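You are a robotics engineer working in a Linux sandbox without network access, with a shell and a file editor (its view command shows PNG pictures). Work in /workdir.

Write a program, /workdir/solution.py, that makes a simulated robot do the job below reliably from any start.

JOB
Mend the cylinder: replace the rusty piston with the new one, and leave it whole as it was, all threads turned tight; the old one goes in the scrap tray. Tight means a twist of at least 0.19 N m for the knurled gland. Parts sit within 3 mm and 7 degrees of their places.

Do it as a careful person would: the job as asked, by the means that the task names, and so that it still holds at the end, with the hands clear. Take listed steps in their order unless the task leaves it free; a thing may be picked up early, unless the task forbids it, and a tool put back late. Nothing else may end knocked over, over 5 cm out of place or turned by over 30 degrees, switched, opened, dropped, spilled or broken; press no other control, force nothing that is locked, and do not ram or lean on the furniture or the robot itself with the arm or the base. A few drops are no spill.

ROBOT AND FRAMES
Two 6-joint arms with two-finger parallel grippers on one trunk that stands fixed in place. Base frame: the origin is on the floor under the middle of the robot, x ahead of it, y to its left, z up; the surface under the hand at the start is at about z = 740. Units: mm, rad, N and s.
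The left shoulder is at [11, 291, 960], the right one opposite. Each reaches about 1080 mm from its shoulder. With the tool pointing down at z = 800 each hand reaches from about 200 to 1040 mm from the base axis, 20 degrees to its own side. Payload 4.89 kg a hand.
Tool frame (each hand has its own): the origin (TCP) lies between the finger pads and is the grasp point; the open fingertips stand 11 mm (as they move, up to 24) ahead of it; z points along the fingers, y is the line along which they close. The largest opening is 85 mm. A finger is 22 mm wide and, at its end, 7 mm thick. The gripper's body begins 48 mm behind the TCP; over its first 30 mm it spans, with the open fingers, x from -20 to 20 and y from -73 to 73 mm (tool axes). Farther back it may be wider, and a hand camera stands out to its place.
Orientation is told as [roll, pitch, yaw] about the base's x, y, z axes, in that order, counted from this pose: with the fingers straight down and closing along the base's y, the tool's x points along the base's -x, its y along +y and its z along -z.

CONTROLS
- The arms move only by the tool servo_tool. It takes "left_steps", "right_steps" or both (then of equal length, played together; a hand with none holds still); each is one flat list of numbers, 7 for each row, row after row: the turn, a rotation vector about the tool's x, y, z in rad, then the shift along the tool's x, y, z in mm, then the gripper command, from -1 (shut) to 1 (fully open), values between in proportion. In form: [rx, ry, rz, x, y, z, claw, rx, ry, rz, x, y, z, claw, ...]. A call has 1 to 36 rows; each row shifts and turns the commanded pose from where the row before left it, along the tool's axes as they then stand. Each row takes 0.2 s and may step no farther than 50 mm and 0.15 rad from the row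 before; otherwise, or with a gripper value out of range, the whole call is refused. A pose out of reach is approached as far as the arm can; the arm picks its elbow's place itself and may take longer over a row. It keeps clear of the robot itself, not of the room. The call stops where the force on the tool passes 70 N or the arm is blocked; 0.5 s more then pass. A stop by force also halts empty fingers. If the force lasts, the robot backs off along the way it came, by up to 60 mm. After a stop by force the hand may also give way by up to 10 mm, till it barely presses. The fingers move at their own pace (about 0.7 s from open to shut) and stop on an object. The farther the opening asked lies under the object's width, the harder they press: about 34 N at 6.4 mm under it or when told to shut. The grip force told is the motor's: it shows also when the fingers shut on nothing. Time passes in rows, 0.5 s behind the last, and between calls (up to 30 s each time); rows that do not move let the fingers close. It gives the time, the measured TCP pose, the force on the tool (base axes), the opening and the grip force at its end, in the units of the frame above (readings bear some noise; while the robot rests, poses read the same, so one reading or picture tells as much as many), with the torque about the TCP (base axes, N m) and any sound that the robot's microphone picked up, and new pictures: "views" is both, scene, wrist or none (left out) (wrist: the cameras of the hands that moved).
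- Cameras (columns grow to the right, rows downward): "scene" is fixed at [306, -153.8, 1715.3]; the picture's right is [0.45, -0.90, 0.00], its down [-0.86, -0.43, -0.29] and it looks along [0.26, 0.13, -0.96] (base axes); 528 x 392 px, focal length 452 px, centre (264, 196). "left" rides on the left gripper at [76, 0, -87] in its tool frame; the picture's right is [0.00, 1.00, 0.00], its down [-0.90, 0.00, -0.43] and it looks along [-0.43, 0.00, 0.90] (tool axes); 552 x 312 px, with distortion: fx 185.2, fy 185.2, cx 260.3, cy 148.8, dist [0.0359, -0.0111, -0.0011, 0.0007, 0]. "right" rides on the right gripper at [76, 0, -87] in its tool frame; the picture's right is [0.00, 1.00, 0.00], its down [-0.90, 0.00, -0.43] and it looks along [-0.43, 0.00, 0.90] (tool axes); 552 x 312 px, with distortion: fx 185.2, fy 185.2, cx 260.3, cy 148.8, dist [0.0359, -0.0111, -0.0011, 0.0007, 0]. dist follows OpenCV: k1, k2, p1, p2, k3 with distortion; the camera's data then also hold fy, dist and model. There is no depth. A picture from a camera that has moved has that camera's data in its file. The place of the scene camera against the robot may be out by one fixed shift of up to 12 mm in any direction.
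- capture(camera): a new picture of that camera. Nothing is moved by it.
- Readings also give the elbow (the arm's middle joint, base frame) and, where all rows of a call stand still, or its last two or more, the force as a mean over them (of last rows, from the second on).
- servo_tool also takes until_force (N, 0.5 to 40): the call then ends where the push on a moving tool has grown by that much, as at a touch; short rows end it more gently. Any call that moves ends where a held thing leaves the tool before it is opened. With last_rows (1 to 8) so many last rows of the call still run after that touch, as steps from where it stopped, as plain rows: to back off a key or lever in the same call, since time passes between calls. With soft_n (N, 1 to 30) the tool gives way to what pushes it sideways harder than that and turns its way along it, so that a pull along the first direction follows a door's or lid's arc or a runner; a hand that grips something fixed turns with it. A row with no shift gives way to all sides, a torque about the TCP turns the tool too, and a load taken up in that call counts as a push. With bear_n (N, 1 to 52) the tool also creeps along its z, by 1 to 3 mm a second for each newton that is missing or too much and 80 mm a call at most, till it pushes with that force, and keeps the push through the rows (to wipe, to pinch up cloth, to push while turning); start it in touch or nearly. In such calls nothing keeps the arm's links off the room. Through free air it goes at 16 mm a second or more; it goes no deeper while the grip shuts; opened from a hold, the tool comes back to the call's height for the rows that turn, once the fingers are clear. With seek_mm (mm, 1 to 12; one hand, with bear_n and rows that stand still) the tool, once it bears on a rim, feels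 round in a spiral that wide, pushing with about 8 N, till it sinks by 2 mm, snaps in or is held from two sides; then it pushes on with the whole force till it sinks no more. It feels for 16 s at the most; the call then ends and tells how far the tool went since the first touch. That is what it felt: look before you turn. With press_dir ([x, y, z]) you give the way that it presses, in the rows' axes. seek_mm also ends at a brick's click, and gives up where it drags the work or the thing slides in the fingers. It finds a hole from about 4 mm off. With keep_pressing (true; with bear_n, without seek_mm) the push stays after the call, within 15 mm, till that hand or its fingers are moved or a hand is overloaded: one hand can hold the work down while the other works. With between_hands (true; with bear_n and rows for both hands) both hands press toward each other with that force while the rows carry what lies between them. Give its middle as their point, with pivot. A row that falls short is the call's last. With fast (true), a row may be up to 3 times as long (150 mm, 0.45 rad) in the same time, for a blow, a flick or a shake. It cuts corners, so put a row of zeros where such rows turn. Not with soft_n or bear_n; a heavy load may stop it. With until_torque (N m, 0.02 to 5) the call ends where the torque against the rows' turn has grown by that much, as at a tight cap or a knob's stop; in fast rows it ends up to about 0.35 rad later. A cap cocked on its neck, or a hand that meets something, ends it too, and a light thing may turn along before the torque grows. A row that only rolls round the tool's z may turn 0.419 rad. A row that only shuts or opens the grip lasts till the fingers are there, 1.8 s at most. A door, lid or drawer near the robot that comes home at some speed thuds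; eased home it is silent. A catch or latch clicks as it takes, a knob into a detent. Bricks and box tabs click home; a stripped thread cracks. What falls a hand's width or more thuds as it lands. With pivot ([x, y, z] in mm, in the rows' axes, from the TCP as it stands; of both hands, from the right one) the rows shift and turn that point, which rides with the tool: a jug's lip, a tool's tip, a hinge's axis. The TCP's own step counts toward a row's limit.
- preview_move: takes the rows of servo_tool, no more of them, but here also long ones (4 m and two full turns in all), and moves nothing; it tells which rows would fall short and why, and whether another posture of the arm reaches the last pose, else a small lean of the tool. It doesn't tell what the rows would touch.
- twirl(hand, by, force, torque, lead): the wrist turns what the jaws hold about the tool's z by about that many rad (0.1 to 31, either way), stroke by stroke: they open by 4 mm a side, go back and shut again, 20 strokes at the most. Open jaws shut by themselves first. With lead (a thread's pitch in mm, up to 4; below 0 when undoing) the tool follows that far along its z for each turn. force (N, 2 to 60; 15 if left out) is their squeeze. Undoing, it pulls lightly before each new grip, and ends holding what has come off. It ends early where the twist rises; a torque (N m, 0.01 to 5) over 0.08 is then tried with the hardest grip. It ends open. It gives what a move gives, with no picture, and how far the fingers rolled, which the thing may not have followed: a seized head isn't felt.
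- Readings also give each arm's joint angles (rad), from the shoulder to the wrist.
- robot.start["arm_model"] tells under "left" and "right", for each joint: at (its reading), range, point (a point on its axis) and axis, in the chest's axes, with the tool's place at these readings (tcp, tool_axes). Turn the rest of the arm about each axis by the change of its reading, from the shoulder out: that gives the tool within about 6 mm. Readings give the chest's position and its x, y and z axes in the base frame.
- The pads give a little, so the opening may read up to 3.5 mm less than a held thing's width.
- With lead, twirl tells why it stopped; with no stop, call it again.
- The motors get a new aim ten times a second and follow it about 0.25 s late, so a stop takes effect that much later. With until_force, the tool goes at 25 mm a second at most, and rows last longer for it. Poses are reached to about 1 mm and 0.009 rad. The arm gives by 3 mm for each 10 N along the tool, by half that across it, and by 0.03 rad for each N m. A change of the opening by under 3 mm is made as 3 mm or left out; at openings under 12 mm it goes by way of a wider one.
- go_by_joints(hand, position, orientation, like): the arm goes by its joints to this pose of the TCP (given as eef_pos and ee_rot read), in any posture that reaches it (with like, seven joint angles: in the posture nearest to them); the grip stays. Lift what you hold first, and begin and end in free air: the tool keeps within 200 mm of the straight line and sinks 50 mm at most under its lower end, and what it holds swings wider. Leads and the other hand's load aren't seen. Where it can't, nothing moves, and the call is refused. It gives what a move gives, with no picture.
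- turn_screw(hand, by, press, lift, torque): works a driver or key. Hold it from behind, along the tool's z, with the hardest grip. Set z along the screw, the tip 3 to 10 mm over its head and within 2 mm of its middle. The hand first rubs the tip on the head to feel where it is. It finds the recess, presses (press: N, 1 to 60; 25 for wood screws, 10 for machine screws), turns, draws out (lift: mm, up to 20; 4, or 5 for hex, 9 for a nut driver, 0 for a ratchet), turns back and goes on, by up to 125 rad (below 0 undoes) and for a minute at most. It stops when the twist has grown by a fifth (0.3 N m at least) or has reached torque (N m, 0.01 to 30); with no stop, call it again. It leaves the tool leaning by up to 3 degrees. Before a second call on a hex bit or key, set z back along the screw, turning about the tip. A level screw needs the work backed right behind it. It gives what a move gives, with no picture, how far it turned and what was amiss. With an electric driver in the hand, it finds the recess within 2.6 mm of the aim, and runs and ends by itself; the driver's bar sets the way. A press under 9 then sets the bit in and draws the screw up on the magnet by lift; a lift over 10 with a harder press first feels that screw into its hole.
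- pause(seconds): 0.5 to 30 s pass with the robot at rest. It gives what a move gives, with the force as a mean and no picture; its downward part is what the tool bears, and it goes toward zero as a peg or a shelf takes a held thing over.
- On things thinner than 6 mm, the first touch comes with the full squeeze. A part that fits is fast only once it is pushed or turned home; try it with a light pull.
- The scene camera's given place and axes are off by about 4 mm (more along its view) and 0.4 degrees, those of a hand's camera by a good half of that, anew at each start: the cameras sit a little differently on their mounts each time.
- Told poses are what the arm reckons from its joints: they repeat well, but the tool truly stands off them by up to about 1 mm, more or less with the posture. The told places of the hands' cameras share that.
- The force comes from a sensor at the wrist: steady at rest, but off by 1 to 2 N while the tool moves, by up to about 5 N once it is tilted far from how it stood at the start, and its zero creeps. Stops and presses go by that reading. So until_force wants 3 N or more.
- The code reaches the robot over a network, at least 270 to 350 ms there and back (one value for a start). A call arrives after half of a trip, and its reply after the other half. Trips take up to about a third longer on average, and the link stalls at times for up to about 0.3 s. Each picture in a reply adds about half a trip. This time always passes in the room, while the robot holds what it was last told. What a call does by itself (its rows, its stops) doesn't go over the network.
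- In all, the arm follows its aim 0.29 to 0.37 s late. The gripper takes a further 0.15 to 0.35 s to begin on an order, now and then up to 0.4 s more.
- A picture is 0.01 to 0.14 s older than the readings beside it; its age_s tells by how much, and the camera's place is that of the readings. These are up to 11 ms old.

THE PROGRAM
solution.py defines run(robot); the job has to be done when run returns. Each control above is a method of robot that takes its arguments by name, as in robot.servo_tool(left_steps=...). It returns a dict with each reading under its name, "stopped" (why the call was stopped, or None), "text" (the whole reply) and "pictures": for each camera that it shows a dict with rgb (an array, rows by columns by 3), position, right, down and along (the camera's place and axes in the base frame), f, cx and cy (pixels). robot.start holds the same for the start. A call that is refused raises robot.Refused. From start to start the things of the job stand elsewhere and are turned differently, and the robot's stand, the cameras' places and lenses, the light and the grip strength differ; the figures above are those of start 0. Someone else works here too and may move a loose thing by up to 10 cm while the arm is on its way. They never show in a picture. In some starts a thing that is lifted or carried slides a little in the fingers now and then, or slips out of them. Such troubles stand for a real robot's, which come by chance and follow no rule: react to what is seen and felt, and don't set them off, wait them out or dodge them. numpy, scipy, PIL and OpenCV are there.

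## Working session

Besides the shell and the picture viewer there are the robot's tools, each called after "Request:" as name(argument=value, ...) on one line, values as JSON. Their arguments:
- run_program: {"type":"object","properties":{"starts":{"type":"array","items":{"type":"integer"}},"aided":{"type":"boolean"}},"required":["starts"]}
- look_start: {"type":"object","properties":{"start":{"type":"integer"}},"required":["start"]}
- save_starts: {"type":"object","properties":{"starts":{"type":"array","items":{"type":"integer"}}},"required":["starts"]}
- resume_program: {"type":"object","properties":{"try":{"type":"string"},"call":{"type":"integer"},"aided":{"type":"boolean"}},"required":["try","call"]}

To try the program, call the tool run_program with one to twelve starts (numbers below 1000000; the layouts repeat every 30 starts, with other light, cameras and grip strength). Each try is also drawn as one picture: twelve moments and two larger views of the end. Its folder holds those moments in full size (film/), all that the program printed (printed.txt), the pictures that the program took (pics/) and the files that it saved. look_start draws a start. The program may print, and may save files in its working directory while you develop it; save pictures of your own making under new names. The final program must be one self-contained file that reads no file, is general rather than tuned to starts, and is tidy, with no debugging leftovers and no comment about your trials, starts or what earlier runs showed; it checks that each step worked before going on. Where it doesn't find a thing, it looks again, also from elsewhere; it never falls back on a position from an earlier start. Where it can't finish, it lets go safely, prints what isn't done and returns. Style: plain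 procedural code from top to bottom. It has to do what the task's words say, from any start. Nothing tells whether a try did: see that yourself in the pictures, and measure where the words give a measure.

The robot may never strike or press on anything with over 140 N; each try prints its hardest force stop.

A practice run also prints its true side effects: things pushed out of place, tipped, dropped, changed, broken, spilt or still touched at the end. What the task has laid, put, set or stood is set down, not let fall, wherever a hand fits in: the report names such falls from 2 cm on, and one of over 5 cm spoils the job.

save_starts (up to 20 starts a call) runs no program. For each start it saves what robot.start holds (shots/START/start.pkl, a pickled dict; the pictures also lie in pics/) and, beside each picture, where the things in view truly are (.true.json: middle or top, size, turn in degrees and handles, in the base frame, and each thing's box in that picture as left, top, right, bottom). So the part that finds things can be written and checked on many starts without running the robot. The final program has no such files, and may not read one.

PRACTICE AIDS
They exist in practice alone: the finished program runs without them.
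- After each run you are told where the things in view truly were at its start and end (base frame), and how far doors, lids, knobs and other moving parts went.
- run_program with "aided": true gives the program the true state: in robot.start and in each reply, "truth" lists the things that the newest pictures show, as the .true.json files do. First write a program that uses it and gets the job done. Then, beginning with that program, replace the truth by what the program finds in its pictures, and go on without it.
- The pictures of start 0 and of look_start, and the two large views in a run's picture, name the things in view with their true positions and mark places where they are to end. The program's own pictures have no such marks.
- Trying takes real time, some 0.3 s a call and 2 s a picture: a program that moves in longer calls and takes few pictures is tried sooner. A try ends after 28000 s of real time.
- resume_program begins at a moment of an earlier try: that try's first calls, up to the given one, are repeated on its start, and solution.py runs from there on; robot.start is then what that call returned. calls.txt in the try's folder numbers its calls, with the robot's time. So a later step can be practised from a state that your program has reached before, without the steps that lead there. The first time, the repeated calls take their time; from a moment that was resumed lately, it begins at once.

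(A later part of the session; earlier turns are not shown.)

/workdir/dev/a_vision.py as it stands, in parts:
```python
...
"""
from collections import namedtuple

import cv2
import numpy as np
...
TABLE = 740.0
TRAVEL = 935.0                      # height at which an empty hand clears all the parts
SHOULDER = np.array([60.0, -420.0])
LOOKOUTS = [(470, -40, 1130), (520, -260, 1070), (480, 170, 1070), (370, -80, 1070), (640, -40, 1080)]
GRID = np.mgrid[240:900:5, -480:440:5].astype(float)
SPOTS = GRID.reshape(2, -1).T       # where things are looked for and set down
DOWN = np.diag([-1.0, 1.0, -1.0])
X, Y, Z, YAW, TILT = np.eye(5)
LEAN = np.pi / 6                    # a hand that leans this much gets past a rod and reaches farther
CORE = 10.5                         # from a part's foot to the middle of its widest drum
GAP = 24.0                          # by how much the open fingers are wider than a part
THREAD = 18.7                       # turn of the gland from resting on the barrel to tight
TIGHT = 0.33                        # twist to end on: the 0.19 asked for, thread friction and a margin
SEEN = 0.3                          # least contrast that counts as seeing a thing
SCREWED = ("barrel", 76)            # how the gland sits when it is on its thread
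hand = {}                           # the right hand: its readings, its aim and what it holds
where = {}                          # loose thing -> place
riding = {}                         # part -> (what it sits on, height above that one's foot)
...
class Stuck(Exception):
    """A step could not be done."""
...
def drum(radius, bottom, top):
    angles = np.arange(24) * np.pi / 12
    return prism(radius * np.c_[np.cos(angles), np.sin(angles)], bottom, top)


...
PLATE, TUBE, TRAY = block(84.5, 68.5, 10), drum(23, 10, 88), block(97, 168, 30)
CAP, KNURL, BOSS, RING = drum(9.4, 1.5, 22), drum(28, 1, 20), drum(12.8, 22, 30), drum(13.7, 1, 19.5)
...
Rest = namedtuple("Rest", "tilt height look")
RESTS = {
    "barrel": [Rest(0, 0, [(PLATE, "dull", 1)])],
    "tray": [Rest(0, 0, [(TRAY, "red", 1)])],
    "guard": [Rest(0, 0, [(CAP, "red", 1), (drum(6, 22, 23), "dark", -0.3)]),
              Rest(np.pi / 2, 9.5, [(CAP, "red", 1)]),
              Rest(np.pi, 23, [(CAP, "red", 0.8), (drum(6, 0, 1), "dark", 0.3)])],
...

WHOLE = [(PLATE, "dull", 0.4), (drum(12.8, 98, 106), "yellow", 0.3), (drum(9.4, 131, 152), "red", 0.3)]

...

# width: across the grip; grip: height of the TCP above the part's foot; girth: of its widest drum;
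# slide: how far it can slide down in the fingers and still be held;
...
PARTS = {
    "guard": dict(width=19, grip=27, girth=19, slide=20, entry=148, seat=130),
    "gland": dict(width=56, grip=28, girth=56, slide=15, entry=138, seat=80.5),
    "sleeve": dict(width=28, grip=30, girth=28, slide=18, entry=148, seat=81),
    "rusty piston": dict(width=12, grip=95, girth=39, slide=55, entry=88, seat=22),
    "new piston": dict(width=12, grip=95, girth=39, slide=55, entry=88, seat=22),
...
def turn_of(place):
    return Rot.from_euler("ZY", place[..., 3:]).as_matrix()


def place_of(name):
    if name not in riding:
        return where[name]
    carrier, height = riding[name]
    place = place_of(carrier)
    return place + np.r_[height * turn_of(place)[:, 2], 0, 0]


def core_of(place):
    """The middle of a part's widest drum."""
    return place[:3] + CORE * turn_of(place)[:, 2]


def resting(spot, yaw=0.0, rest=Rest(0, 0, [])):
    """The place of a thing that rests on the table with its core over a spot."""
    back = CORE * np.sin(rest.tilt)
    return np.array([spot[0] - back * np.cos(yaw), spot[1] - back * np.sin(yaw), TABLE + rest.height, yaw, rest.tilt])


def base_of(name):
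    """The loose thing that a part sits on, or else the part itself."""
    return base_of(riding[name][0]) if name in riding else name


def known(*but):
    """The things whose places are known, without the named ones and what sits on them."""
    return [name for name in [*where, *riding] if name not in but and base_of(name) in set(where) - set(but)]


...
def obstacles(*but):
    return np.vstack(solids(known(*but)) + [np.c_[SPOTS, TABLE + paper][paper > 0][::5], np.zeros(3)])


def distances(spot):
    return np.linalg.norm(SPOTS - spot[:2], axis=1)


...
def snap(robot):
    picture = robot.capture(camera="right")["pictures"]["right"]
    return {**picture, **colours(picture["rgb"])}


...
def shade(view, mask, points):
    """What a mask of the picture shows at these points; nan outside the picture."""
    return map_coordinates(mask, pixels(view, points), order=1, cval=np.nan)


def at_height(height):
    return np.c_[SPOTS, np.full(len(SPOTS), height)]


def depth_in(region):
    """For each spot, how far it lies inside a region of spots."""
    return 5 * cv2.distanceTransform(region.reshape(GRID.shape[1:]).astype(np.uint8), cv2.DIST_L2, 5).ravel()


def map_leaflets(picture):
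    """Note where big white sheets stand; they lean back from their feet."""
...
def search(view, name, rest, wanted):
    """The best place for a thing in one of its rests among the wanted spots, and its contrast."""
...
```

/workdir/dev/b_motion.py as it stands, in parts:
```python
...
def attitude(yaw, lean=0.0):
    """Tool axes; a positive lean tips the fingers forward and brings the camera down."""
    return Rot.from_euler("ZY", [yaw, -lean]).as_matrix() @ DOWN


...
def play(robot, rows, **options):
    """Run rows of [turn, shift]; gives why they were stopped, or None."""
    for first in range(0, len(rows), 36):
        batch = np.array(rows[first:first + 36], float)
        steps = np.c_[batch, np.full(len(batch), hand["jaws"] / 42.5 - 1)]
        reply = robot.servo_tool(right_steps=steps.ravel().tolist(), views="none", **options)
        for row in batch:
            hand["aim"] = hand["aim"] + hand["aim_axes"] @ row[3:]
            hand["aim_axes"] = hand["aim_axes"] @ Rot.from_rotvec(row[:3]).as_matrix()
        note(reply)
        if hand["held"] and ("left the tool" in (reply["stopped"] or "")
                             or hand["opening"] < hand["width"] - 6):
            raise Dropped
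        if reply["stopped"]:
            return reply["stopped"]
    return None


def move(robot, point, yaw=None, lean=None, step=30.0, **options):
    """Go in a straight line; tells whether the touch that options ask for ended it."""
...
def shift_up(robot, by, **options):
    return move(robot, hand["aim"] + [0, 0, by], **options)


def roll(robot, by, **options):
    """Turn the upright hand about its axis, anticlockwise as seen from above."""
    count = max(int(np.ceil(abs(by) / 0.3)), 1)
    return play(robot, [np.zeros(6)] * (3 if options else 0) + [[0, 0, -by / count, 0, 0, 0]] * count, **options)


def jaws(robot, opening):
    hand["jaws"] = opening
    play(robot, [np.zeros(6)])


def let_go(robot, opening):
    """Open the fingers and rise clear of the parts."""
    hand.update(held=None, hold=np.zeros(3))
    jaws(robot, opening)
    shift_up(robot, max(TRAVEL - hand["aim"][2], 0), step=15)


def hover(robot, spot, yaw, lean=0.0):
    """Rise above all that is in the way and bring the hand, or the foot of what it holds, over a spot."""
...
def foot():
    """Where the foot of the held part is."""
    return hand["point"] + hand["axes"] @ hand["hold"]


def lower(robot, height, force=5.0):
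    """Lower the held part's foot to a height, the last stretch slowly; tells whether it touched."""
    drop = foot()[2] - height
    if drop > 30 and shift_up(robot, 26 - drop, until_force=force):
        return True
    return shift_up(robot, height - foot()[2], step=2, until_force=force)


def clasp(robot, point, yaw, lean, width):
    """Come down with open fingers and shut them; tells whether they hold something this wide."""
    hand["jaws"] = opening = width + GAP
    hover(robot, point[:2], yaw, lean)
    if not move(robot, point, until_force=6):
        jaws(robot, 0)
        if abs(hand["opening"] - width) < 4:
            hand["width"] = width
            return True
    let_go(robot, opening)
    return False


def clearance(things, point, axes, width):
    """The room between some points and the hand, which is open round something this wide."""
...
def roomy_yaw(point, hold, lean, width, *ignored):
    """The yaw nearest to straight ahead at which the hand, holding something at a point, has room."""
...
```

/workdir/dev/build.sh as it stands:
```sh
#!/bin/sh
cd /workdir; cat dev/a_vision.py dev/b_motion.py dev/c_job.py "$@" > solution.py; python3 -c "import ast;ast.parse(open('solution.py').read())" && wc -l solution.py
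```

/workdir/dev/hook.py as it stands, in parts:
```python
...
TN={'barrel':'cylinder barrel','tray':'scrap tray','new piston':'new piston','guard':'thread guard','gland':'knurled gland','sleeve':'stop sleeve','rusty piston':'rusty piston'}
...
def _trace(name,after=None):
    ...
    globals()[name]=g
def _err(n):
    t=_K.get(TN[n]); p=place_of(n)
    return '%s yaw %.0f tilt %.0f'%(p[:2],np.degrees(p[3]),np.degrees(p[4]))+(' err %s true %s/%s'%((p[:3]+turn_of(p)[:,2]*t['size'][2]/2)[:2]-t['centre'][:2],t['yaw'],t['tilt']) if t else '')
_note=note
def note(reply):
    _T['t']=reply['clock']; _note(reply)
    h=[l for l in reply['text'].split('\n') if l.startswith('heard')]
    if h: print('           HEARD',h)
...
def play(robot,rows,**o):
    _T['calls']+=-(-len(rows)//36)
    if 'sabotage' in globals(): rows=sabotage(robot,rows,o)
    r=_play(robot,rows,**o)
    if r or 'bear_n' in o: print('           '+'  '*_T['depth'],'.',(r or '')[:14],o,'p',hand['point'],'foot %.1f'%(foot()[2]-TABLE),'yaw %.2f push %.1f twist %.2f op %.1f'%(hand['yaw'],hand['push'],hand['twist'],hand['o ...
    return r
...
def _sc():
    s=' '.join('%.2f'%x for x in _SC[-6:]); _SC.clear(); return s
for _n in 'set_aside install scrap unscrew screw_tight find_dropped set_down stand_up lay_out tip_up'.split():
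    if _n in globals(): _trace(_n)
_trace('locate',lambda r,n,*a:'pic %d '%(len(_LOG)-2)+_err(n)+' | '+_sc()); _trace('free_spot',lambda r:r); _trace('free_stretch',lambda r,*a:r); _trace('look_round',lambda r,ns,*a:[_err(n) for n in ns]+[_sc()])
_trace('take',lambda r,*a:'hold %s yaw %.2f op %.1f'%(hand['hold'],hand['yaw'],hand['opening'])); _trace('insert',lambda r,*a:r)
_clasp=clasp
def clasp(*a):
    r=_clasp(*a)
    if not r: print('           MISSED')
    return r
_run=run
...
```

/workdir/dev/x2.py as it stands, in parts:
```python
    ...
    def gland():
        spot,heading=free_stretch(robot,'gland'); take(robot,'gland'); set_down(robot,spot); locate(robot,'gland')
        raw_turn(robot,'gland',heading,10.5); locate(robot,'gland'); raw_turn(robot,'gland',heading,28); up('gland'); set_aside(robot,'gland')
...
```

```bash
cd /workdir && python3 - <<'EOF'
p='dev/a_vision.py'; s=open(p).read()
def rep(a,b):
    global s
    assert s.count(a)==1,(a,s.count(a)); s=s.replace(a,b)
a=s.index('WHOLE = ['); b=s.index('# width: across')
s=s[:a]+'''WHOLE = Rest(0, 0, [(PLATE, "dull", 0.4), (drum(12.8, 98, 106), "yellow", 0.35), (drum(9.4, 131, 152), "red", 0.3)])

# What shows of a part that sits on or in the cylinder.
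SIGNS = {
    "guard": [(CAP, "red", 1)],
    "gland": [(drum(12.8, 29, 30), "yellow", 1)],
    "sleeve": [(drum(13.7, 15, 19.5), "yellow", 2.5)],
    "rusty piston": [(drum(5.6, 70, 125.5), "rust", 2)],
    "new piston": [(drum(5.6, 105, 125.5), "solid", 1.6)],
}

'''+s[b:]
s=s.replace('}\n\nWHOLE','}\nWHOLE')
open(p,'w').write(s)

p='dev/b_motion.py'; s=open(p).read()
rep('''        if hand["held"] and ("left the tool" in (reply["stopped"] or "")
                             or hand["opening"] < hand["width"] - 6):
            raise Dropped
''','''        if hand["held"] and ("left the tool" in (reply["stopped"] or "") or hand["opening"] < hand["width"] - 6):
            raise Dropped
''')
rep('''    if not move(robot, point, until_force=6):
        jaws(robot, 0)
''','''    if move(robot, point, until_force=6):
        shift_up(robot, 4)
    if hand["point"][2] < point[2] + 14:
        jaws(robot, 0)
''')
open(p,'w').write(s)
EOF
cat > dev/c_job.py <<'EOF'


# ---------------------------------------------------------------- finding things

def look_from(robot, point):
    """A view of the table from high up."""
    if hand["aim"][2] < point[2] - 40:
        shift_up(robot, point[2] - 40 - hand["aim"][2])
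    if not hand["held"]:
        hand["jaws"] = 85
    move(robot, np.array(point, float), 0.0, 0.0, step=45)
    return snap(robot)


def look_round(robot, names, wanted, first=0):
    """Search the wanted spots of the table for things, from one lookout after another."""
    best = dict.fromkeys(names, SEEN)
    for point in np.roll(LOOKOUTS, -first, axis=0):
        view = look_from(robot, point)
        for name in names:
            for rest in [WHOLE] if name == "barrel" and "guard" in riding else RESTS[name]:
                place, score = search(view, name, rest, wanted & (paper == 0))
                if score > best[name]:
                    best[name], where[name] = score, place
        if min(best.values()) > 0.45:
            return
    for name in names:
        if best[name] == SEEN:
            raise Stuck(f"the {name} is nowhere to be seen")


def look_twice(robot, name):
    """Two clear views of a thing from opposite sides; the errors of the camera cancel in their mean."""
    spot, things = core_of(where[name]), obstacles(name)

    def clear_sight(yaw):
        eyes = [np.r_[spot[:2], TRAVEL] + attitude(turn) @ CAMERA for turn in (yaw, yaw + np.pi)]
        return min(cdist(np.linspace([spot, spot], eyes, 12)[2:].reshape(-1, 3), things).min(), 25)

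    if not hand["held"]:
        hand["jaws"] = 70
    hover(robot, spot[:2], max((-np.pi / 2, -1.0, -2.1, -0.5), key=clear_sight))
    first = snap(robot)
    roll(robot, np.pi)
    return first, snap(robot)


def locate(robot, name):
    """Measure where and how a loose thing rests; gives the two views of it."""
    wanted = distances(where[name]) < (np.inf if name in PARTS else 150) if name in where else ANYWHERE
    for attempt in range(6):
        if name not in where:
            look_round(robot, [name], wanted, attempt)
        guess = core_of(where[name])[:2]
        views = look_twice(robot, name)
        fits = [[search(view, name, rest, distances(guess) < 30) for view in views] + [rest] for rest in RESTS[name]]
        (one, first), (two, second), rest = max(fits, key=lambda fit: fit[0][1] + fit[1][1])
        if first + second < 2 * SEEN or np.linalg.norm(core_of(one) - core_of(two)) > 22:
            wanted = wanted & (distances(guess) > 15)
            del where[name]
            continue
        middle = (core_of(one) + core_of(two))[:2] / 2
        where[name] = resting(middle, (one if first > second else two)[3], rest)
        if np.linalg.norm(middle - guess) < 12:
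            return views
    raise Stuck(f"the {name} can't be made out")


def find(robot, name):
    """Measure where a part is now: still on what it is thought to sit on, or else on the table."""
    if name in riding:
        base = base_of(name)
        views = locate(robot, base)
        scores = [fit(view, SIGNS[name], place_of(name), [2 * X, 2 * Y])[1] for view in views]
        if where[base][4] or np.mean(scores) > SEEN:
            return
        del riding[name]
    locate(robot, name)


def is_below(robot, name):
    """Whether a thing that the hand has come to is still in its place."""
    place, score = search(snap(robot), name, RESTS[name][0], distances(where[name]) < 20)
    return score > SEEN / 2 and np.linalg.norm((place - where[name])[:2]) < 15


def room_on_table(robot):
    """For each spot, how far the mat is clear round it."""
    view = look_from(robot, LOOKOUTS[0])
    clear = shade(view, view["solid"], at_height(TABLE)) < 0.6
    clear &= cdist(SPOTS, obstacles()[::4, :2]).min(axis=1) > 5
    clear &= SPOTS[:, 0] > SPOTS[clear, 0].min() + 50          # keep away from the table's edge
    clear &= ((SPOTS > SPOTS[0]) & (SPOTS < SPOTS[-1])).all(axis=1)
    return depth_in(clear)


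def free_spot(robot):
    """A clear spot near the cylinder."""
    room = room_on_table(robot) * (distances(SHOULDER) < 780)
    return SPOTS[np.argmax(np.minimum(room, 80) - 0.08 * distances(where.get("barrel", hand["aim"])))]


def free_stretch(robot, name):
    """A clear spot, and a heading in which the hand has room to swing low over it."""
    room = room_on_table(robot)
    things = obstacles(name)[::3]
    handy = room * (abs(distances(SHOULDER) - 550) < 100)
    choices = []
    for index in np.flatnonzero(handy > min(0.6 * handy.max(), 45))[::7]:
        spot = SPOTS[index]
        for heading in np.arctan2(*(spot - SHOULDER)[::-1]) + np.linspace(-1.1, 1.1, 7):
            ahead = np.array([np.cos(heading), np.sin(heading)])
            strip = min(room[distances(spot + far * ahead).argmin()] for far in (-60, 60, 110))
            gap = min(clearance(things, np.r_[spot, TABLE + 30], attitude(heading, lean), PARTS[name]["girth"])
                      for lean in (-1.0, 0.7))
            merit = min(room[index], 70) + min(strip, 50) + 2 * min(gap, 30)
            if np.linalg.norm(spot + 210 * ahead - SHOULDER) < 800 and ahead[1] > -0.3:
                choices.append((merit - 0.02 * np.linalg.norm(spot - where[name][:2]), *spot, heading))
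    if not choices:
        raise Stuck(f"there is no room to stand the {name} up")
    _, *spot, heading = max(choices)
    return np.array(spot), heading


# ---------------------------------------------------------------- standing up what has toppled

def wrap(angle):
    return (angle + np.pi) % (2 * np.pi) - np.pi


def pinch_of(width):
    """Where, in tool axes, the very tips of the fingers hold something this wide."""
    return np.array([-2.5, 0, 21 - 13 * (width / 85) ** 2])


def grips_on(name):
    """The ways to get hold of a toppled part: point, yaws and width."""
    place, girth = where[name], PARTS[name]["girth"]
    across = place[3] + np.array([0, np.pi])
    grips = [(core_of(place), across if place[4] < np.pi else np.arange(0, 6, 0.5), girth)]
    if "piston" in name:
        grips += [(place[:3] + far * turn_of(place)[:, 2], across, 12) for far in (60, 85, 110)]
    elif place[4] < np.pi:
        grips += [(core_of(place) + [0, 0, 1.5 * max(girth / 2 - 14, 0)], across + np.pi / 2, 2 * CORE)]
    return grips


def lay_out(robot, name, spot, heading, misses):
    """Carry a toppled part to a spot and lay it with its top toward a heading; tells whether it was gripped."""
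    place, things = where[name], obstacles(name)
    turn = wrap(heading - place[3]) if place[4] < np.pi else 0.0
    choices = []
    for rank, (middle, yaws, width) in enumerate(grips_on(name)):
        for yaw, lean in product(wrap(yaws), (0, -0.35, 0.35, -0.7, 0.7)):
            axes, pinch = attitude(yaw, lean), pinch_of(width)[2]
            point = middle - axes[:, 2] * (pinch - 0.2 * width)
            point[2] = max(point[2], TABLE + 1 + (pinch + 3.6) * np.cos(lean) + 11 * abs(np.sin(lean)))
            merit = min(clearance(things, point, axes, width), 12) - 6 * abs(lean) - 2 * rank - abs(yaw + turn / 2)
            if WRIST[0] < yaw < WRIST[1] and 330 < np.linalg.norm((point - 242 * axes[:, 2])[:2] - SHOULDER) < 900:
                choices.append((merit, point, yaw, lean, width))
    if len(choices) <= 2 * misses:
        raise Stuck(f"the {name} lies out of reach")
    _, point, yaw, lean, width = sorted(choices, key=lambda choice: -choice[0])[2 * misses]
    if not clasp(robot, point, yaw, lean, width):
        return False
    hand.update(held=name, hold=hand["axes"].T @ (np.r_[core_of(place)[:2], TABLE] - hand["point"]))
    last = np.clip(yaw + turn, *WRIST)
    set_down(robot, spot, last, lean)
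    where[name] = resting(where[name], place[3] + last - yaw, Rest(place[4], place[2] - TABLE, []))
    return True


def tip_up(robot, name, heading):
    """Give a toppled part a quarter turn toward upright, by swinging the hand about its fingertips."""
    place, girth = where[name], PARTS[name]["girth"]
    core, pinch = core_of(place), pinch_of(girth)
    rest = [rest for rest in RESTS[name] if rest.tilt < place[4]][-1]
    first, last = np.array([-0.6, 0.4]) * (place[4] - rest.tilt)
    if clasp(robot, core - attitude(heading, first) @ pinch, heading, first, girth):
        hand.update(held=name, hold=pinch)
        shift_up(robot, 25, step=10)
        move(robot, core + [0, 0, 35] - attitude(heading, last) @ pinch, heading, last)
        where[name] = resting(core, heading, rest)
        lower(robot, core_of(where[name])[2] - 8, 4)
        let_go(robot)


def stand_up(robot, name):
    spot, heading = free_stretch(robot, name)
    misses = 0
    for _ in range(8):
        place = where[name]
        askew = wrap(place[3] - heading) if place[4] < np.pi else 0.0
        if "piston" not in name:
            askew = wrap(2 * askew) / 2
        if abs(askew) > 0.4 or np.linalg.norm(core_of(place)[:2] - spot) > 30:
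            misses = 0 if lay_out(robot, name, spot, heading, misses) else misses + 1
        else:
            tip_up(robot, name, heading + askew)
        locate(robot, name)
        if not where[name][4]:
            return
    raise Stuck(f"the {name} can't be stood up")


# ---------------------------------------------------------------- handling parts

def grasp(robot, name, lean=0.0):
    """Shut the fingers on a part where it stands or sits."""
    part = PARTS[name]
    hold = attitude(0, lean).T @ [10 * np.sin(lean), 0, -part["grip"]]
    for _ in range(4):
        find(robot, name)
        base = base_of(name)
        if where[base][4]:
            stand_up(robot, base)
            continue
        point = place_of(name)[:3]
        yaw = roomy_yaw(point, hold, lean, part["width"], base)
        if clasp(robot, point - attitude(yaw, lean) @ hold, yaw, lean, part["width"]):
            return
    raise Stuck(f"the {name} can't be gripped")


def take(robot, name, lean=0.0):
    grasp(robot, name, lean)
    where[name] = place_of(name)
    riding.pop(name, None)
    hand.update(held=name, hold=hand["axes"].T @ (where[name][:3] - hand["point"]) * [1, 0, 1])


def set_down(robot, spot, yaw=None, lean=0.0):
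    """Stand the held part on a spot or, if something is in the way there, on a free one."""
    name = hand["held"]
    for _ in range(3):
        if yaw is None:
            yaw = roomy_yaw(np.r_[spot, TABLE], hand["hold"], lean, hand["width"], name)
        hover(robot, spot, yaw, lean)
        if lower(robot, TABLE - 15) and foot()[2] < TABLE + PARTS[name]["slide"] + 8:
            where[name] = resting(spot)
            let_go(robot)
            return
        spot, yaw = free_spot(robot), None
    raise Stuck(f"the {name} can't be set down")


def set_aside(robot, name):
    spot = free_spot(robot)
    take(robot, name)
    set_down(robot, spot)


def seat_of(name):
    return ("new piston", 20) if name == "sleeve" else ("barrel", PARTS[name]["seat"])


def insert(robot, lean):
    """Lower the held part into or onto the cylinder, feeling round for the way; tells whether it is home."""
    name = hand["held"]
    part = PARTS[name]
    axis = where["barrel"][:2]
    yaw = roomy_yaw(np.r_[axis, TABLE + part["seat"]], hand["hold"], lean, part["width"], name, "barrel")
    hover(robot, axis, yaw, lean)
    if not is_below(robot, "barrel"):
        return False
    along, across = attitude(yaw)[:2, 0], attitude(yaw)[:2, 1]
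    above = hand["aim"].copy()
    for a, b in ((0, 0), (2, 0), (-2, 0), (0, 2), (0, -2), (4, 0), (-4, 0)):
        move(robot, np.r_[above[:2] + a * along + b * across, hand["aim"][2]], yaw, lean)
        sinks = name == "sleeve"        # the fingers can't follow it into the bore; it slides down the rod
        touched = lower(robot, TABLE + part["entry"] - 8, 7) or lower(robot, TABLE + part["seat"] - 10 * (not sinks))
        if foot()[2] < TABLE + part["entry"] - 8:
            return touched or sinks
        shift_up(robot, 24)
    return False


def install(robot, name, lean=0.0):
    if name == "sleeve" and riding.get(name) == seat_of(name):
        find(robot, name)
        if name in riding:
            return
    locate(robot, "barrel")
    take(robot, name, lean)
    if not insert(robot, lean):
        raise Stuck(f"the {name} doesn't go home")
    del where[name]
    riding[name] = seat_of(name)
    let_go(robot)
    find(robot, name)
    if name not in riding:
        raise Stuck(f"the {name} didn't stay on the cylinder")


def scrap(robot, name):
    locate(robot, "tray")
    tray = where["tray"]
    take(robot, name, LEAN)
    heading = np.arctan2(*(tray[:2] - SHOULDER)[::-1])
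    hover(robot, tray[:2], heading, LEAN)
    if not is_below(robot, "tray"):
        raise Stuck("the tray has been moved")
    set_down(robot, tray[:2], heading, LEAN)
    find(robot, name)
    if (abs((core_of(where[name]) - tray[:3]) @ turn_of(tray))[:2] > [35, 70]).any():
        raise Stuck(f"the {name} isn't in the tray")


# ---------------------------------------------------------------- the thread

def regrip(robot, yaw, height):
    """Let go of the gland, wind the wrist to a yaw and grip again; gives the twist read while free."""
    ease_off(robot)
    if hand["opening"] < 64:
        jaws(robot, 70)
    move(robot, np.r_[where["barrel"][:2], TABLE + height + PARTS["gland"]["grip"]], step=5)
    roll(robot, yaw - hand["yaw"])
    zero = hand["twist"]
    jaws(robot, 0)
    if abs(hand["opening"] - PARTS["gland"]["width"]) > 4:
        raise Stuck("the gland isn't between the fingers")
    return zero


def ease_off(robot):
    if hand["push"] > 3:
        play(robot, [[0, 0, 0, 0, 0, -0.45 * hand["push"]]])


def unscrew(robot):
    """Undo the gland. The barrel stands free, so the hand presses it on the table while it turns."""
    grasp(robot, "gland")
    zero = hand["twist"]
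    for _ in range(4):
        roll(robot, 0.4, bear_n=20)
        if abs(hand["twist"] - zero) < 0.17:
            break
    else:
        raise Stuck("the gland doesn't come loose")
    for stroke in range(7):
        regrip(robot, hand["middle"] - 2.6, 76.5 + min(1.2 * stroke, 4))
        roll(robot, 5.2, bear_n=5)
        if stroke >= 3:
            regrip(robot, 0.0, PARTS["gland"]["seat"])
            fast = shift_up(robot, 8, step=2, until_force=7)
            shift_up(robot, -12, step=2, until_force=5 + 6 * fast)
            if not fast:
                riding["gland"] = seat_of("gland")
                let_go(robot)
                return
    raise Stuck("the gland doesn't come off its thread")


def screw_tight(robot):
    """Run the gland down in long strokes, then tighten it in small steps."""
    grasp(robot, "gland")
    riding["gland"] = SCREWED
    turned = 0.0
    for stroke in range(4):
        regrip(robot, hand["middle"] + 2.4, PARTS["gland"]["seat"] - 1.1 * stroke)
        start = hand["yaw"]
        stopped = roll(robot, -(THREAD - 0.7) / 4, bear_n=6, until_torque=0.13)
        turned += start - hand["yaw"]
        if stopped:
            break
    for stroke in range(5):
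        zero = regrip(robot, hand["middle"] + 2.4, 79)
        twists = [0, 0]
        while hand["yaw"] > hand["middle"] - 2.4:
            step = 0.07 if twists[-1] > 0.1 else 0.14
            play(robot, [[0, 0, step, 0, 0, 0], np.zeros(6), np.zeros(6)], bear_n=13)
            turned += step
            twists.append(hand["twist"] - zero)
            if twists[-1] > TIGHT or 0.28 < twists[-3] > twists[-1] - 0.02:
                ease_off(robot)
                let_go(robot)
                if turned < THREAD - 4:
                    raise Stuck("the gland went tight before it was home")
                return
    raise Stuck("the gland doesn't get tight")


def refit_gland(robot):
    if riding.get("gland") == SCREWED:
        unscrew(robot)
    install(robot, "gland")
    screw_tight(robot)


# ---------------------------------------------------------------- the job

def survey(robot):
    """Move the left arm out of the way and find the things of the job."""
    for camera in ("left", "right"):
        map_leaflets(robot.start["pictures"][camera])
    reply = robot.pause(seconds=0.5)
    axes = Rot.from_euler("xyz", reply["left_ee_rot"]).as_matrix() @ DOWN
    row = np.r_[0, 0, 0, axes.T @ (PARKED - reply["left_eef_pos"]) / 16, 1]
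    note(robot.servo_tool(left_steps=np.tile(row, 16).tolist(), views="none"))
    look_round(robot, ["barrel", "new piston", "tray"], ANYWHERE)


def note_drop():
    """A part that falls near a seat of its own may be on it; else it has to be searched for."""
    name, spot = hand["held"], foot()[:2]
    print(f"The {name} slipped out of the fingers.")
    hand.update(held=None, hold=np.zeros(3))
    where.pop(name)
    seats = [seat_of(name)] + [("rusty piston", 20)] * (name == "sleeve")
    if name == "rusty piston" and "new piston" in riding:
        seats = []
    gaps = {np.linalg.norm(place_of(seat[0])[:2] - spot): seat for seat in seats if seat[0] in known()}
    if min(gaps, default=np.inf) < 80:
        riding[name] = gaps[min(gaps)]


def clear_hand(robot):
    """Set down what the hand holds, and lift it clear."""
    if hand["held"]:
        set_down(robot, free_spot(robot))
    elif hand["jaws"] == 0:
        ease_off(robot)
        let_go(robot)


def persist(robot, step, *arguments):
    """Try a step until it works; tells whether it did."""
    for _ in range(7):
        try:
            clear_hand(robot)
            step(robot, *arguments)
            return True
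        except Dropped:
            note_drop()
        except (Stuck, robot.Refused) as trouble:
            print(f"Trouble: {trouble}.")
    return False


STEPS = [
    ("find the cylinder, the new piston and the tray", survey),
    ("take the guard off", set_aside, "guard"),
    ("unscrew the gland", unscrew),
    ("take the gland off", set_aside, "gland"),
    ("draw the rusty piston", set_aside, "rusty piston"),
    ("put the new piston in", install, "new piston"),
    ("move the stop sleeve over", install, "sleeve", LEAN),
    ("screw the gland on tight", refit_gland),
    ("put the guard on", install, "guard"),
    ("put the rusty piston in the tray", scrap, "rusty piston"),
    ("lift the hand clear", look_from, LOOKOUTS[0]),
]


def run(robot):
    hand.update(held=None, hold=np.zeros(3), jaws=85, wanted_lean=0.0)
    riding.update({"guard": seat_of("guard"), "gland": SCREWED,
                   "rusty piston": seat_of("rusty piston"), "sleeve": ("rusty piston", 20)})
    for index, (_, *step) in enumerate(STEPS):
        if not persist(robot, *step):
            persist(robot, look_from, LOOKOUTS[0])
            print("Not done:", "; ".join(text for text, *_ in STEPS[index:-1]) or STEPS[-1][0])
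            return
    print("The cylinder is mended and the rusty piston is in the scrap tray.")
EOF
python3 - <<'EOF'
p='/workdir/dev/a_vision.py'; s=open(p).read()
def rep(a,b):
    global s
    assert s.count(a)==1,(a,s.count(a)); s=s.replace(a,b)
rep('from collections import namedtuple\n','from collections import namedtuple\nfrom itertools import product\n')
rep('''SHOULDER = np.array([60.0, -420.0])
''','''SHOULDER = np.array([60.0, -420.0])
WRIST = (-2.2, 2.7)                 # yaws that the hand can take all over the table
CAMERA = np.array([76.0, 0, -87])   # in tool axes
PARKED = np.array([450.0, 520, 1120])
''')
rep('''DOWN = np.diag''','''ANYWHERE = np.ones(len(SPOTS), bool)
DOWN = np.diag''')
open(p,'w').write(s)
p='/workdir/dev/b_motion.py'; s=open(p).read()
rep('''def let_go(robot, opening):
    """Open the fingers and rise clear of the parts."""
    hand.update(held=None, hold=np.zeros(3))
    jaws(robot, opening)
''','''def let_go(robot):
    """Open the fingers and rise clear of the parts."""
    hand.update(held=None, hold=np.zeros(3))
    jaws(robot, hand["width"] + GAP)
''')
rep('''    hand["jaws"] = opening = width + GAP
''','''    hand.update(width=width, jaws=width + GAP)
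''')
rep('''            hand["width"] = width
''','')
rep('let_go(robot, opening)','let_go(robot)')
open(p,'w').write(s)
p='/workdir/dev/hook.py'; s=open(p).read()
rep("""for _n in 'set_aside install scrap unscrew screw_tight find_dropped set_down stand_up lay_out tip_up'.split():
    if _n in globals(): _trace(_n)
""","""for _n in 'set_aside install scrap unscrew screw_tight set_down stand_up lay_out tip_up survey refit_gland'.split():
    if _n in globals(): _trace(_n)
_trace('is_below',lambda r,*a:'%s %s'%(r,_sc()))
_fit=fit
def fit(view,look,*a):
    r=_fit(view,look,*a)
    for n,l in SIGNS.items():
        if l is look: print('           '+'  '*_T['depth'],'SIGN',n,'%.2f'%r[1])
    return r
_nd=note_drop
def note_drop():
    print('           DROP at',foot()-[0,0,TABLE],'op',hand['opening'],'barrel',where.get('barrel',np.zeros(2))[:2]); _nd()
STEPS=[(t,globals()[f.__name__] if f.__name__ in globals() else f,*a) for t,f,*a in STEPS]
""")
rep("""def _err(n):
    t=_K.get(TN[n]); p=place_of(n)
""","""def _err(n):
    t=_K.get(TN[n]); p=place_of(n)
""")
rep("""def clasp(*a):
    r=_clasp(*a)
    if not r: print('           MISSED')
""","""def clasp(*a):
    r=_clasp(*a)
    if not r or 'lay_out' in _T['tag']: print('           '+('grip' if r else 'MISSED'),*map(_fmt,a[1:]))
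""")
open(p,'w').write(s)
EOF
sed -i 's/grep "HEARD\\|INHAND\\|slipped\\|Not done\\|Error\\|None\\|look_round.\*\\] \[0-9\]\\|-> False"/grep "HEARD\\|DROP\\|slipped\\|Not done\\|Error\\|Trouble\\|MISSED\\|-> False"/' dev/sum.sh; cat dev/sum.sh; dev/build.sh dev/hook.py; python3 -m pyflakes solution.py 2>/dev/null | head; python3 -c "import solution"
```

```text
#!/bin/sh
# summary of a batch
for d in /workdir/runs/$1_start*; do echo "== $(basename $d) $(tail -1 $d/log.txt)"; grep "HEARD\|DROP\|slipped\|Not done\|Error\|Trouble\|MISSED\|-> False" $d/log.txt | cut -c1-130 | sed 's/  */ /g'; grep "bear_n': 13" $d/log.txt | tail -1 | sed 's/  */ /g'; done
986 solution.py
```

```bash
cd /workdir && python3 - <<'EOF'
p='/workdir/dev/c_job.py'; s=open(p).read()
def rep(a,b):
    global s
    assert s.count(a)==1,(a,s.count(a)); s=s.replace(a,b)
rep('''    spot, things = core_of(where[name]), obstacles(name)

    def clear_sight(yaw):
        eyes = [np.r_[spot[:2], TRAVEL] + attitude(turn) @ CAMERA for turn in (yaw, yaw + np.pi)]
        return min(cdist(np.linspace([spot, spot], eyes, 12)[2:].reshape(-1, 3), things).min(), 25)
''','''    core, things = core_of(where[name]), obstacles(name)
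    spot = SHOULDER + (core[:2] - SHOULDER) * min(1, 850 / np.linalg.norm(core[:2] - SHOULDER))

    def clear_sight(yaw):
        eyes = [np.r_[spot, TRAVEL] + attitude(turn) @ CAMERA for turn in (yaw, yaw + np.pi)]
        return min(cdist(np.linspace([core, core], eyes, 12)[2:].reshape(-1, 3), things).min(), 25)
''')
rep("hover(robot, spot[:2], max((","hover(robot, spot, max((")
open(p,'w').write(s)
EOF
dev/build.sh dev/hook.py
```

```text
987 solution.py
```

Request:
run_program(starts=[11,13,23,27], aided=true)

```text
start 11: the program ran to its end; ended at 6 s after 2 calls; force stops 0; side effects: none; picture: runs/020_start11/film.png
truly, at the start (base frame, mm): cylinder barrel middle [463.0, -80.0, 784.0], turned -58.0 degrees; new piston middle [558.0, 28.0, 803.0], turned -104.0 degrees; thread guard middle [463.0, -80.0, 881.0], turned -58.0 degrees; knurled gland middle [463.0, -80.0, 832.0], turned -58.0 degrees; rusty piston middle [463.0, -80.0, 825.0], turned -58.0 degrees; scrap tray top [562.0, 238.0, 744.0], turned 89.0 degrees; scrap tray middle [562.0, 238.0, 755.0], turned -91.0 degrees; thick lobed hub middle [531.0, -395.0, 756.0], turned -90.0 degrees; thin lobed hub middle [660.0, -395.0, 756.0], turned -55.0 degrees
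truly, at the end (base frame, mm): cylinder barrel middle [463.0, -80.0, 784.0], turned -58.0 degrees; new piston middle [558.0, 28.0, 803.0], turned -104.0 degrees; thread guard middle [463.0, -80.0, 881.0], turned -58.0 degrees; knurled gland middle [463.0, -80.0, 832.0], turned -58.0 degrees; rusty piston middle [463.0, -80.0, 825.0], turned -58.0 degrees; scrap tray top [562.0, 238.0, 744.0], turned 89.0 degrees; thick lobed hub middle [531.0, -395.0, 756.0], turned -90.0 degrees; brown box inner wall middle [375.0, 698.0, 741.0], turned to 0.0 degrees (shut 90.0, open 0.0); brown box wall top middle [375.0, 725.0, 741.0], turned to -0.0 degrees (shut 90.0, open 0.0); brown box right front ear middle [481.0, 751.0, 741.0], turned to -0.0 degrees (shut 90.0, open 0.0); thin lobed hub middle [660.0, -395.0, 756.0], turned -55.0 degrees
truly, parts that move: brown box inner wall turns from 90 (shut) to 0 (open) degrees: 0 at the start, 0 to 0 on the way, 0 at the end; brown box wall top turns from 90 (shut) to 0 (open) degrees: -0 at the start, -0 to -0 on the way, -0 at the end; brown box right front ear turns from 90 (shut) to 0 (open) degrees: -0 at the start, -0 to -0 on the way, -0 at the end

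start 13: the program ran to its end; ended at 6 s after 2 calls; force stops 0; side effects: none; picture: runs/020_start13/film.png
truly, at the start (base frame, mm): cylinder barrel middle [553.0, 57.0, 784.0], turned -120.0 degrees; new piston middle [636.0, -166.0, 803.0], turned -62.0 degrees; thread guard middle [553.0, 57.0, 881.0], turned -120.0 degrees; knurled gland middle [553.0, 57.0, 832.0], turned -120.0 degrees; rusty piston middle [553.0, 57.0, 825.0], turned -120.0 degrees; scrap tray top [701.0, 143.0, 744.0], turned 175.0 degrees; thick lobed hub middle [631.0, -395.0, 756.0], turned -90.0 degrees; scrap tray middle [701.0, 143.0, 755.0], turned -5.0 degrees; thin lobed hub middle [760.0, -395.0, 756.0], turned -55.0 degrees
truly, at the end (base frame, mm): cylinder barrel middle [553.0, 57.0, 784.0], turned -120.0 degrees; new piston middle [636.0, -166.0, 803.0], turned -62.0 degrees; thread guard middle [553.0, 57.0, 881.0], turned -120.0 degrees; knurled gland middle [553.0, 57.0, 832.0], turned -120.0 degrees; rusty piston middle [553.0, 57.0, 825.0], turned -120.0 degrees; scrap tray top [701.0, 143.0, 744.0], turned 175.0 degrees; thick lobed hub middle [631.0, -395.0, 756.0], turned -90.0 degrees; thin lobed hub middle [760.0, -395.0, 756.0], turned -55.0 degrees; brown box inner wall middle [475.0, 698.0, 741.0], turned to 0.0 degrees (shut 90.0, open 0.0); brown box wall top middle [475.0, 725.0, 741.0], turned to -0.0 degrees (shut 90.0, open 0.0); brown box front wall middle [475.0, 753.0, 741.0], turned to -0.0 degrees (shut 90.0, open 0.0)
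truly, parts that move: brown box inner wall turns from 90 (shut) to 0 (open) degrees: 0 at the start, 0 to 0 on the way, 0 at the end; brown box wall top turns from 90 (shut) to 0 (open) degrees: -0 at the start, -0 to -0 on the way, -0 at the end; brown box front wall turns from 90 (shut) to 0 (open) degrees: -0 at the start, -0 to -0 on the way, -0 at the end

start 23: the program ran to its end; ended at 6 s after 2 calls; force stops 0; side effects: none; picture: runs/020_start23/film.png
truly, at the start (base frame, mm): cylinder barrel middle [616.0, -138.0, 784.0], turned -81.0 degrees; new piston middle [361.0, -178.0, 803.0], turned 135.0 degrees; thread guard middle [616.0, -138.0, 881.0], turned -81.0 degrees; knurled gland middle [616.0, -138.0, 832.0], turned -81.0 degrees; rusty piston middle [616.0, -138.0, 825.0], turned -81.0 degrees; scrap tray top [494.0, 63.0, 744.0], turned 87.0 degrees; thin lobed hub middle [660.0, -545.0, 756.0], turned -55.0 degrees; leaflet middle [819.0, -240.0, 873.0], turned -78.0 degrees; thick lobed hub middle [531.0, -545.0, 756.0], turned -90.0 degrees; scrap tray middle [494.0, 63.0, 755.0], turned -93.0 degrees; flex disc middle [695.0, -675.0, 746.0], turned -90.0 degrees; leaflet middle [879.0, -730.0, 873.0], turned -90.0 degrees
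truly, at the end (base frame, mm): cylinder barrel middle [616.0, -138.0, 784.0], turned -81.0 degrees; new piston middle [361.0, -178.0, 803.0], turned 135.0 degrees; thread guard middle [616.0, -138.0, 881.0], turned -81.0 degrees; knurled gland middle [616.0, -138.0, 832.0], turned -81.0 degrees; rusty piston middle [616.0, -138.0, 825.0], turned -81.0 degrees; scrap tray top [494.0, 63.0, 744.0], turned 87.0 degrees; thin lobed hub middle [660.0, -545.0, 756.0], turned -55.0 degrees; leaflet middle [819.0, -240.0, 873.0], turned -78.0 degrees; thick lobed hub middle [531.0, -545.0, 756.0], turned -90.0 degrees; flex disc middle [695.0, -675.0, 746.0], turned -90.0 degrees; brown box inner wall middle [375.0, 548.0, 741.0], turned to 0.0 degrees (shut 90.0, open 0.0); brown box right front ear middle [481.0, 601.0, 741.0], turned to -0.0 degrees (shut 90.0, open 0.0); brown box wall top middle [375.0, 575.0, 741.0], turned to -0.0 degrees (shut 90.0, open 0.0); brown box front wall middle [375.0, 603.0, 741.0], turned to -0.0 degrees (shut 90.0, open 0.0); collar middle [564.0, 615.0, 748.0], turned -90.0 degrees; leaflet middle [879.0, -730.0, 873.0], turned -90.0 degrees
truly, parts that move: brown box inner wall turns from 90 (shut) to 0 (open) degrees: 0 at the start, 0 to 0 on the way, 0 at the end; brown box right front ear turns from 90 (shut) to 0 (open) degrees: -0 at the start, -0 to -0 on the way, -0 at the end; brown box wall top turns from 90 (shut) to 0 (open) degrees: -0 at the start, -0 to -0 on the way, -0 at the end; brown box front wall turns from 90 (shut) to 0 (open) degrees: -0 at the start, -0 to -0 on the way, -0 at the end

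start 27: the program ran to its end; ended at 5 s after 2 calls; force stops 0; side effects: none; picture: runs/020_start27/film.png
truly, at the start (base frame, mm): cylinder barrel middle [580.0, -66.0, 784.0], turned -74.0 degrees; new piston middle [655.0, -179.0, 803.0], turned 151.0 degrees; thread guard middle [580.0, -66.0, 881.0], turned -74.0 degrees; knurled gland middle [580.0, -66.0, 832.0], turned -74.0 degrees; rusty piston middle [580.0, -66.0, 825.0], turned -74.0 degrees; scrap tray top [608.0, 132.0, 744.0], turned 101.0 degrees; scrap tray middle [608.0, 132.0, 755.0], turned -79.0 degrees; leaflet middle [854.0, 83.0, 873.0], turned -96.0 degrees; thick lobed hub middle [531.0, -445.0, 756.0], turned -90.0 degrees; thin lobed hub middle [661.0, -444.0, 756.0], turned -55.0 degrees; flex disc middle [695.0, -575.0, 746.0], turned -90.0 degrees
truly, at the end (base frame, mm): cylinder barrel middle [580.0, -66.0, 784.0], turned -74.0 degrees; new piston middle [655.0, -179.0, 803.0], turned 151.0 degrees; thread guard middle [580.0, -66.0, 881.0], turned -74.0 degrees; knurled gland middle [580.0, -66.0, 832.0], turned -74.0 degrees; rusty piston middle [580.0, -66.0, 825.0], turned -74.0 degrees; scrap tray top [608.0, 132.0, 744.0], turned 101.0 degrees; thick lobed hub middle [531.0, -445.0, 756.0], turned -90.0 degrees; thin lobed hub middle [661.0, -444.0, 756.0], turned -55.0 degrees; brown box right front ear middle [480.0, 701.0, 741.0], turned to -0.0 degrees (shut 90.0, open 0.0); collar middle [564.0, 715.0, 748.0], turned -90.0 degrees; flex disc middle [695.0, -575.0, 746.0], turned -90.0 degrees
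truly, parts that move: brown box right front ear turns from 90 (shut) to 0 (open) degrees: -0 at the start, -0 to -0 on the way, -0 at the end
```

```bash
cd /workdir && cat runs/020_start11/log.txt | tail -20
```

```text
  File "solution.py", line 927, in g
    try: r=f(*a,**k)
           ~^^^^^^^^
  File "solution.py", line 845, in survey
    look_round(robot, ["barrel", "new piston", "tray"], ANYWHERE)
    ~~~~~~~~~~^^^^^^^^^^^^^^^^^^^^^^^^^^^^^^^^^^^^^^^^^^^^^^^^^^^
  File "solution.py", line 926, in g
    print('%6.1f #%d'%(_T['t'],_T['calls']),'  '*_T['depth']+name,*map(_fmt,args)); _T['depth']+=1; old=_T['tag']; _T['tag']=name+' '+' '.join(x for x in args if isinstance(x,str))
    ~~~~~^^^^^^^^^^^^^^^^^^^^^^^^^^^^^^^^^^^^^^^^^^^^^^^^^^^^^^^^^^^^^^^^^^^^^^^^^
  File "solution.py", line 918, in _fmt
    if isinstance(a,np.ndarray): return str(np.round(a,2).tolist())
                                            ~~~~~~~~^^^^^
    return _wrapfunc(a, 'round', decimals=decimals, out=out)
    return _wrapit(obj, method, *args, **kwds)
    result = getattr(arr, method)(*args, **kwds)
numpy._core._exceptions._UFuncOutputCastingError: Cannot cast ufunc 'multiply' output from dtype('float64') to dtype('bool') with casting rule 'same_kind'
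END 5.5
```

```bash
cd /workdir && sed -i "s/if isinstance(a,np.ndarray): return str(np.round(a,2).tolist())/if isinstance(a,np.ndarray): return str(np.round(a,2).tolist()) if a.size<9 else ''/" dev/hook.py && dev/build.sh dev/hook.py
```

```text
987 solution.py
```

Request:
run_program(starts=[11], aided=true)

```text
start 11: the program ran to its end; ended at 906 s after 343 calls; force stops 0; side effects: none; picture: runs/021_start11/film.png
truly, at the start (base frame, mm): cylinder barrel middle [463.0, -80.0, 784.0], turned -58.0 degrees; new piston middle [558.0, 28.0, 803.0], turned -104.0 degrees; thread guard middle [463.0, -80.0, 881.0], turned -58.0 degrees; knurled gland middle [463.0, -80.0, 832.0], turned -58.0 degrees; rusty piston middle [463.0, -80.0, 825.0], turned -58.0 degrees; scrap tray top [562.0, 238.0, 744.0], turned 89.0 degrees; scrap tray middle [562.0, 238.0, 755.0], turned -91.0 degrees; thick lobed hub middle [531.0, -395.0, 756.0], turned -90.0 degrees; thin lobed hub middle [660.0, -395.0, 756.0], turned -55.0 degrees
truly, at the end (base frame, mm): cylinder barrel middle [462.0, -84.0, 784.0], turned -58.0 degrees; new piston middle [462.0, -84.0, 825.0], turned -104.0 degrees; thread guard middle [462.0, -84.0, 881.0], turned 75.0 degrees; knurled gland middle [462.0, -84.0, 832.0], turned 99.0 degrees; rusty piston middle [562.0, 237.0, 807.0], turned 17.0 degrees; scrap tray top [562.0, 238.0, 744.0], turned 89.0 degrees; brown box inner wall middle [375.0, 698.0, 741.0], turned to 0.0 degrees (shut 90.0, open 0.0); brown box wall top middle [375.0, 725.0, 741.0], turned to -0.0 degrees (shut 90.0, open 0.0); brown box right front ear middle [481.0, 751.0, 741.0], turned to -0.0 degrees (shut 90.0, open 0.0)
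truly, parts that move: brown box inner wall turns from 90 (shut) to 0 (open) degrees: 0 at the start, 0 to 0 on the way, 0 at the end; brown box wall top turns from 90 (shut) to 0 (open) degrees: -0 at the start, -0 to -0 on the way, -0 at the end; brown box right front ear turns from 90 (shut) to 0 (open) degrees: -0 at the start, -0 to -0 on the way, -0 at the end
```

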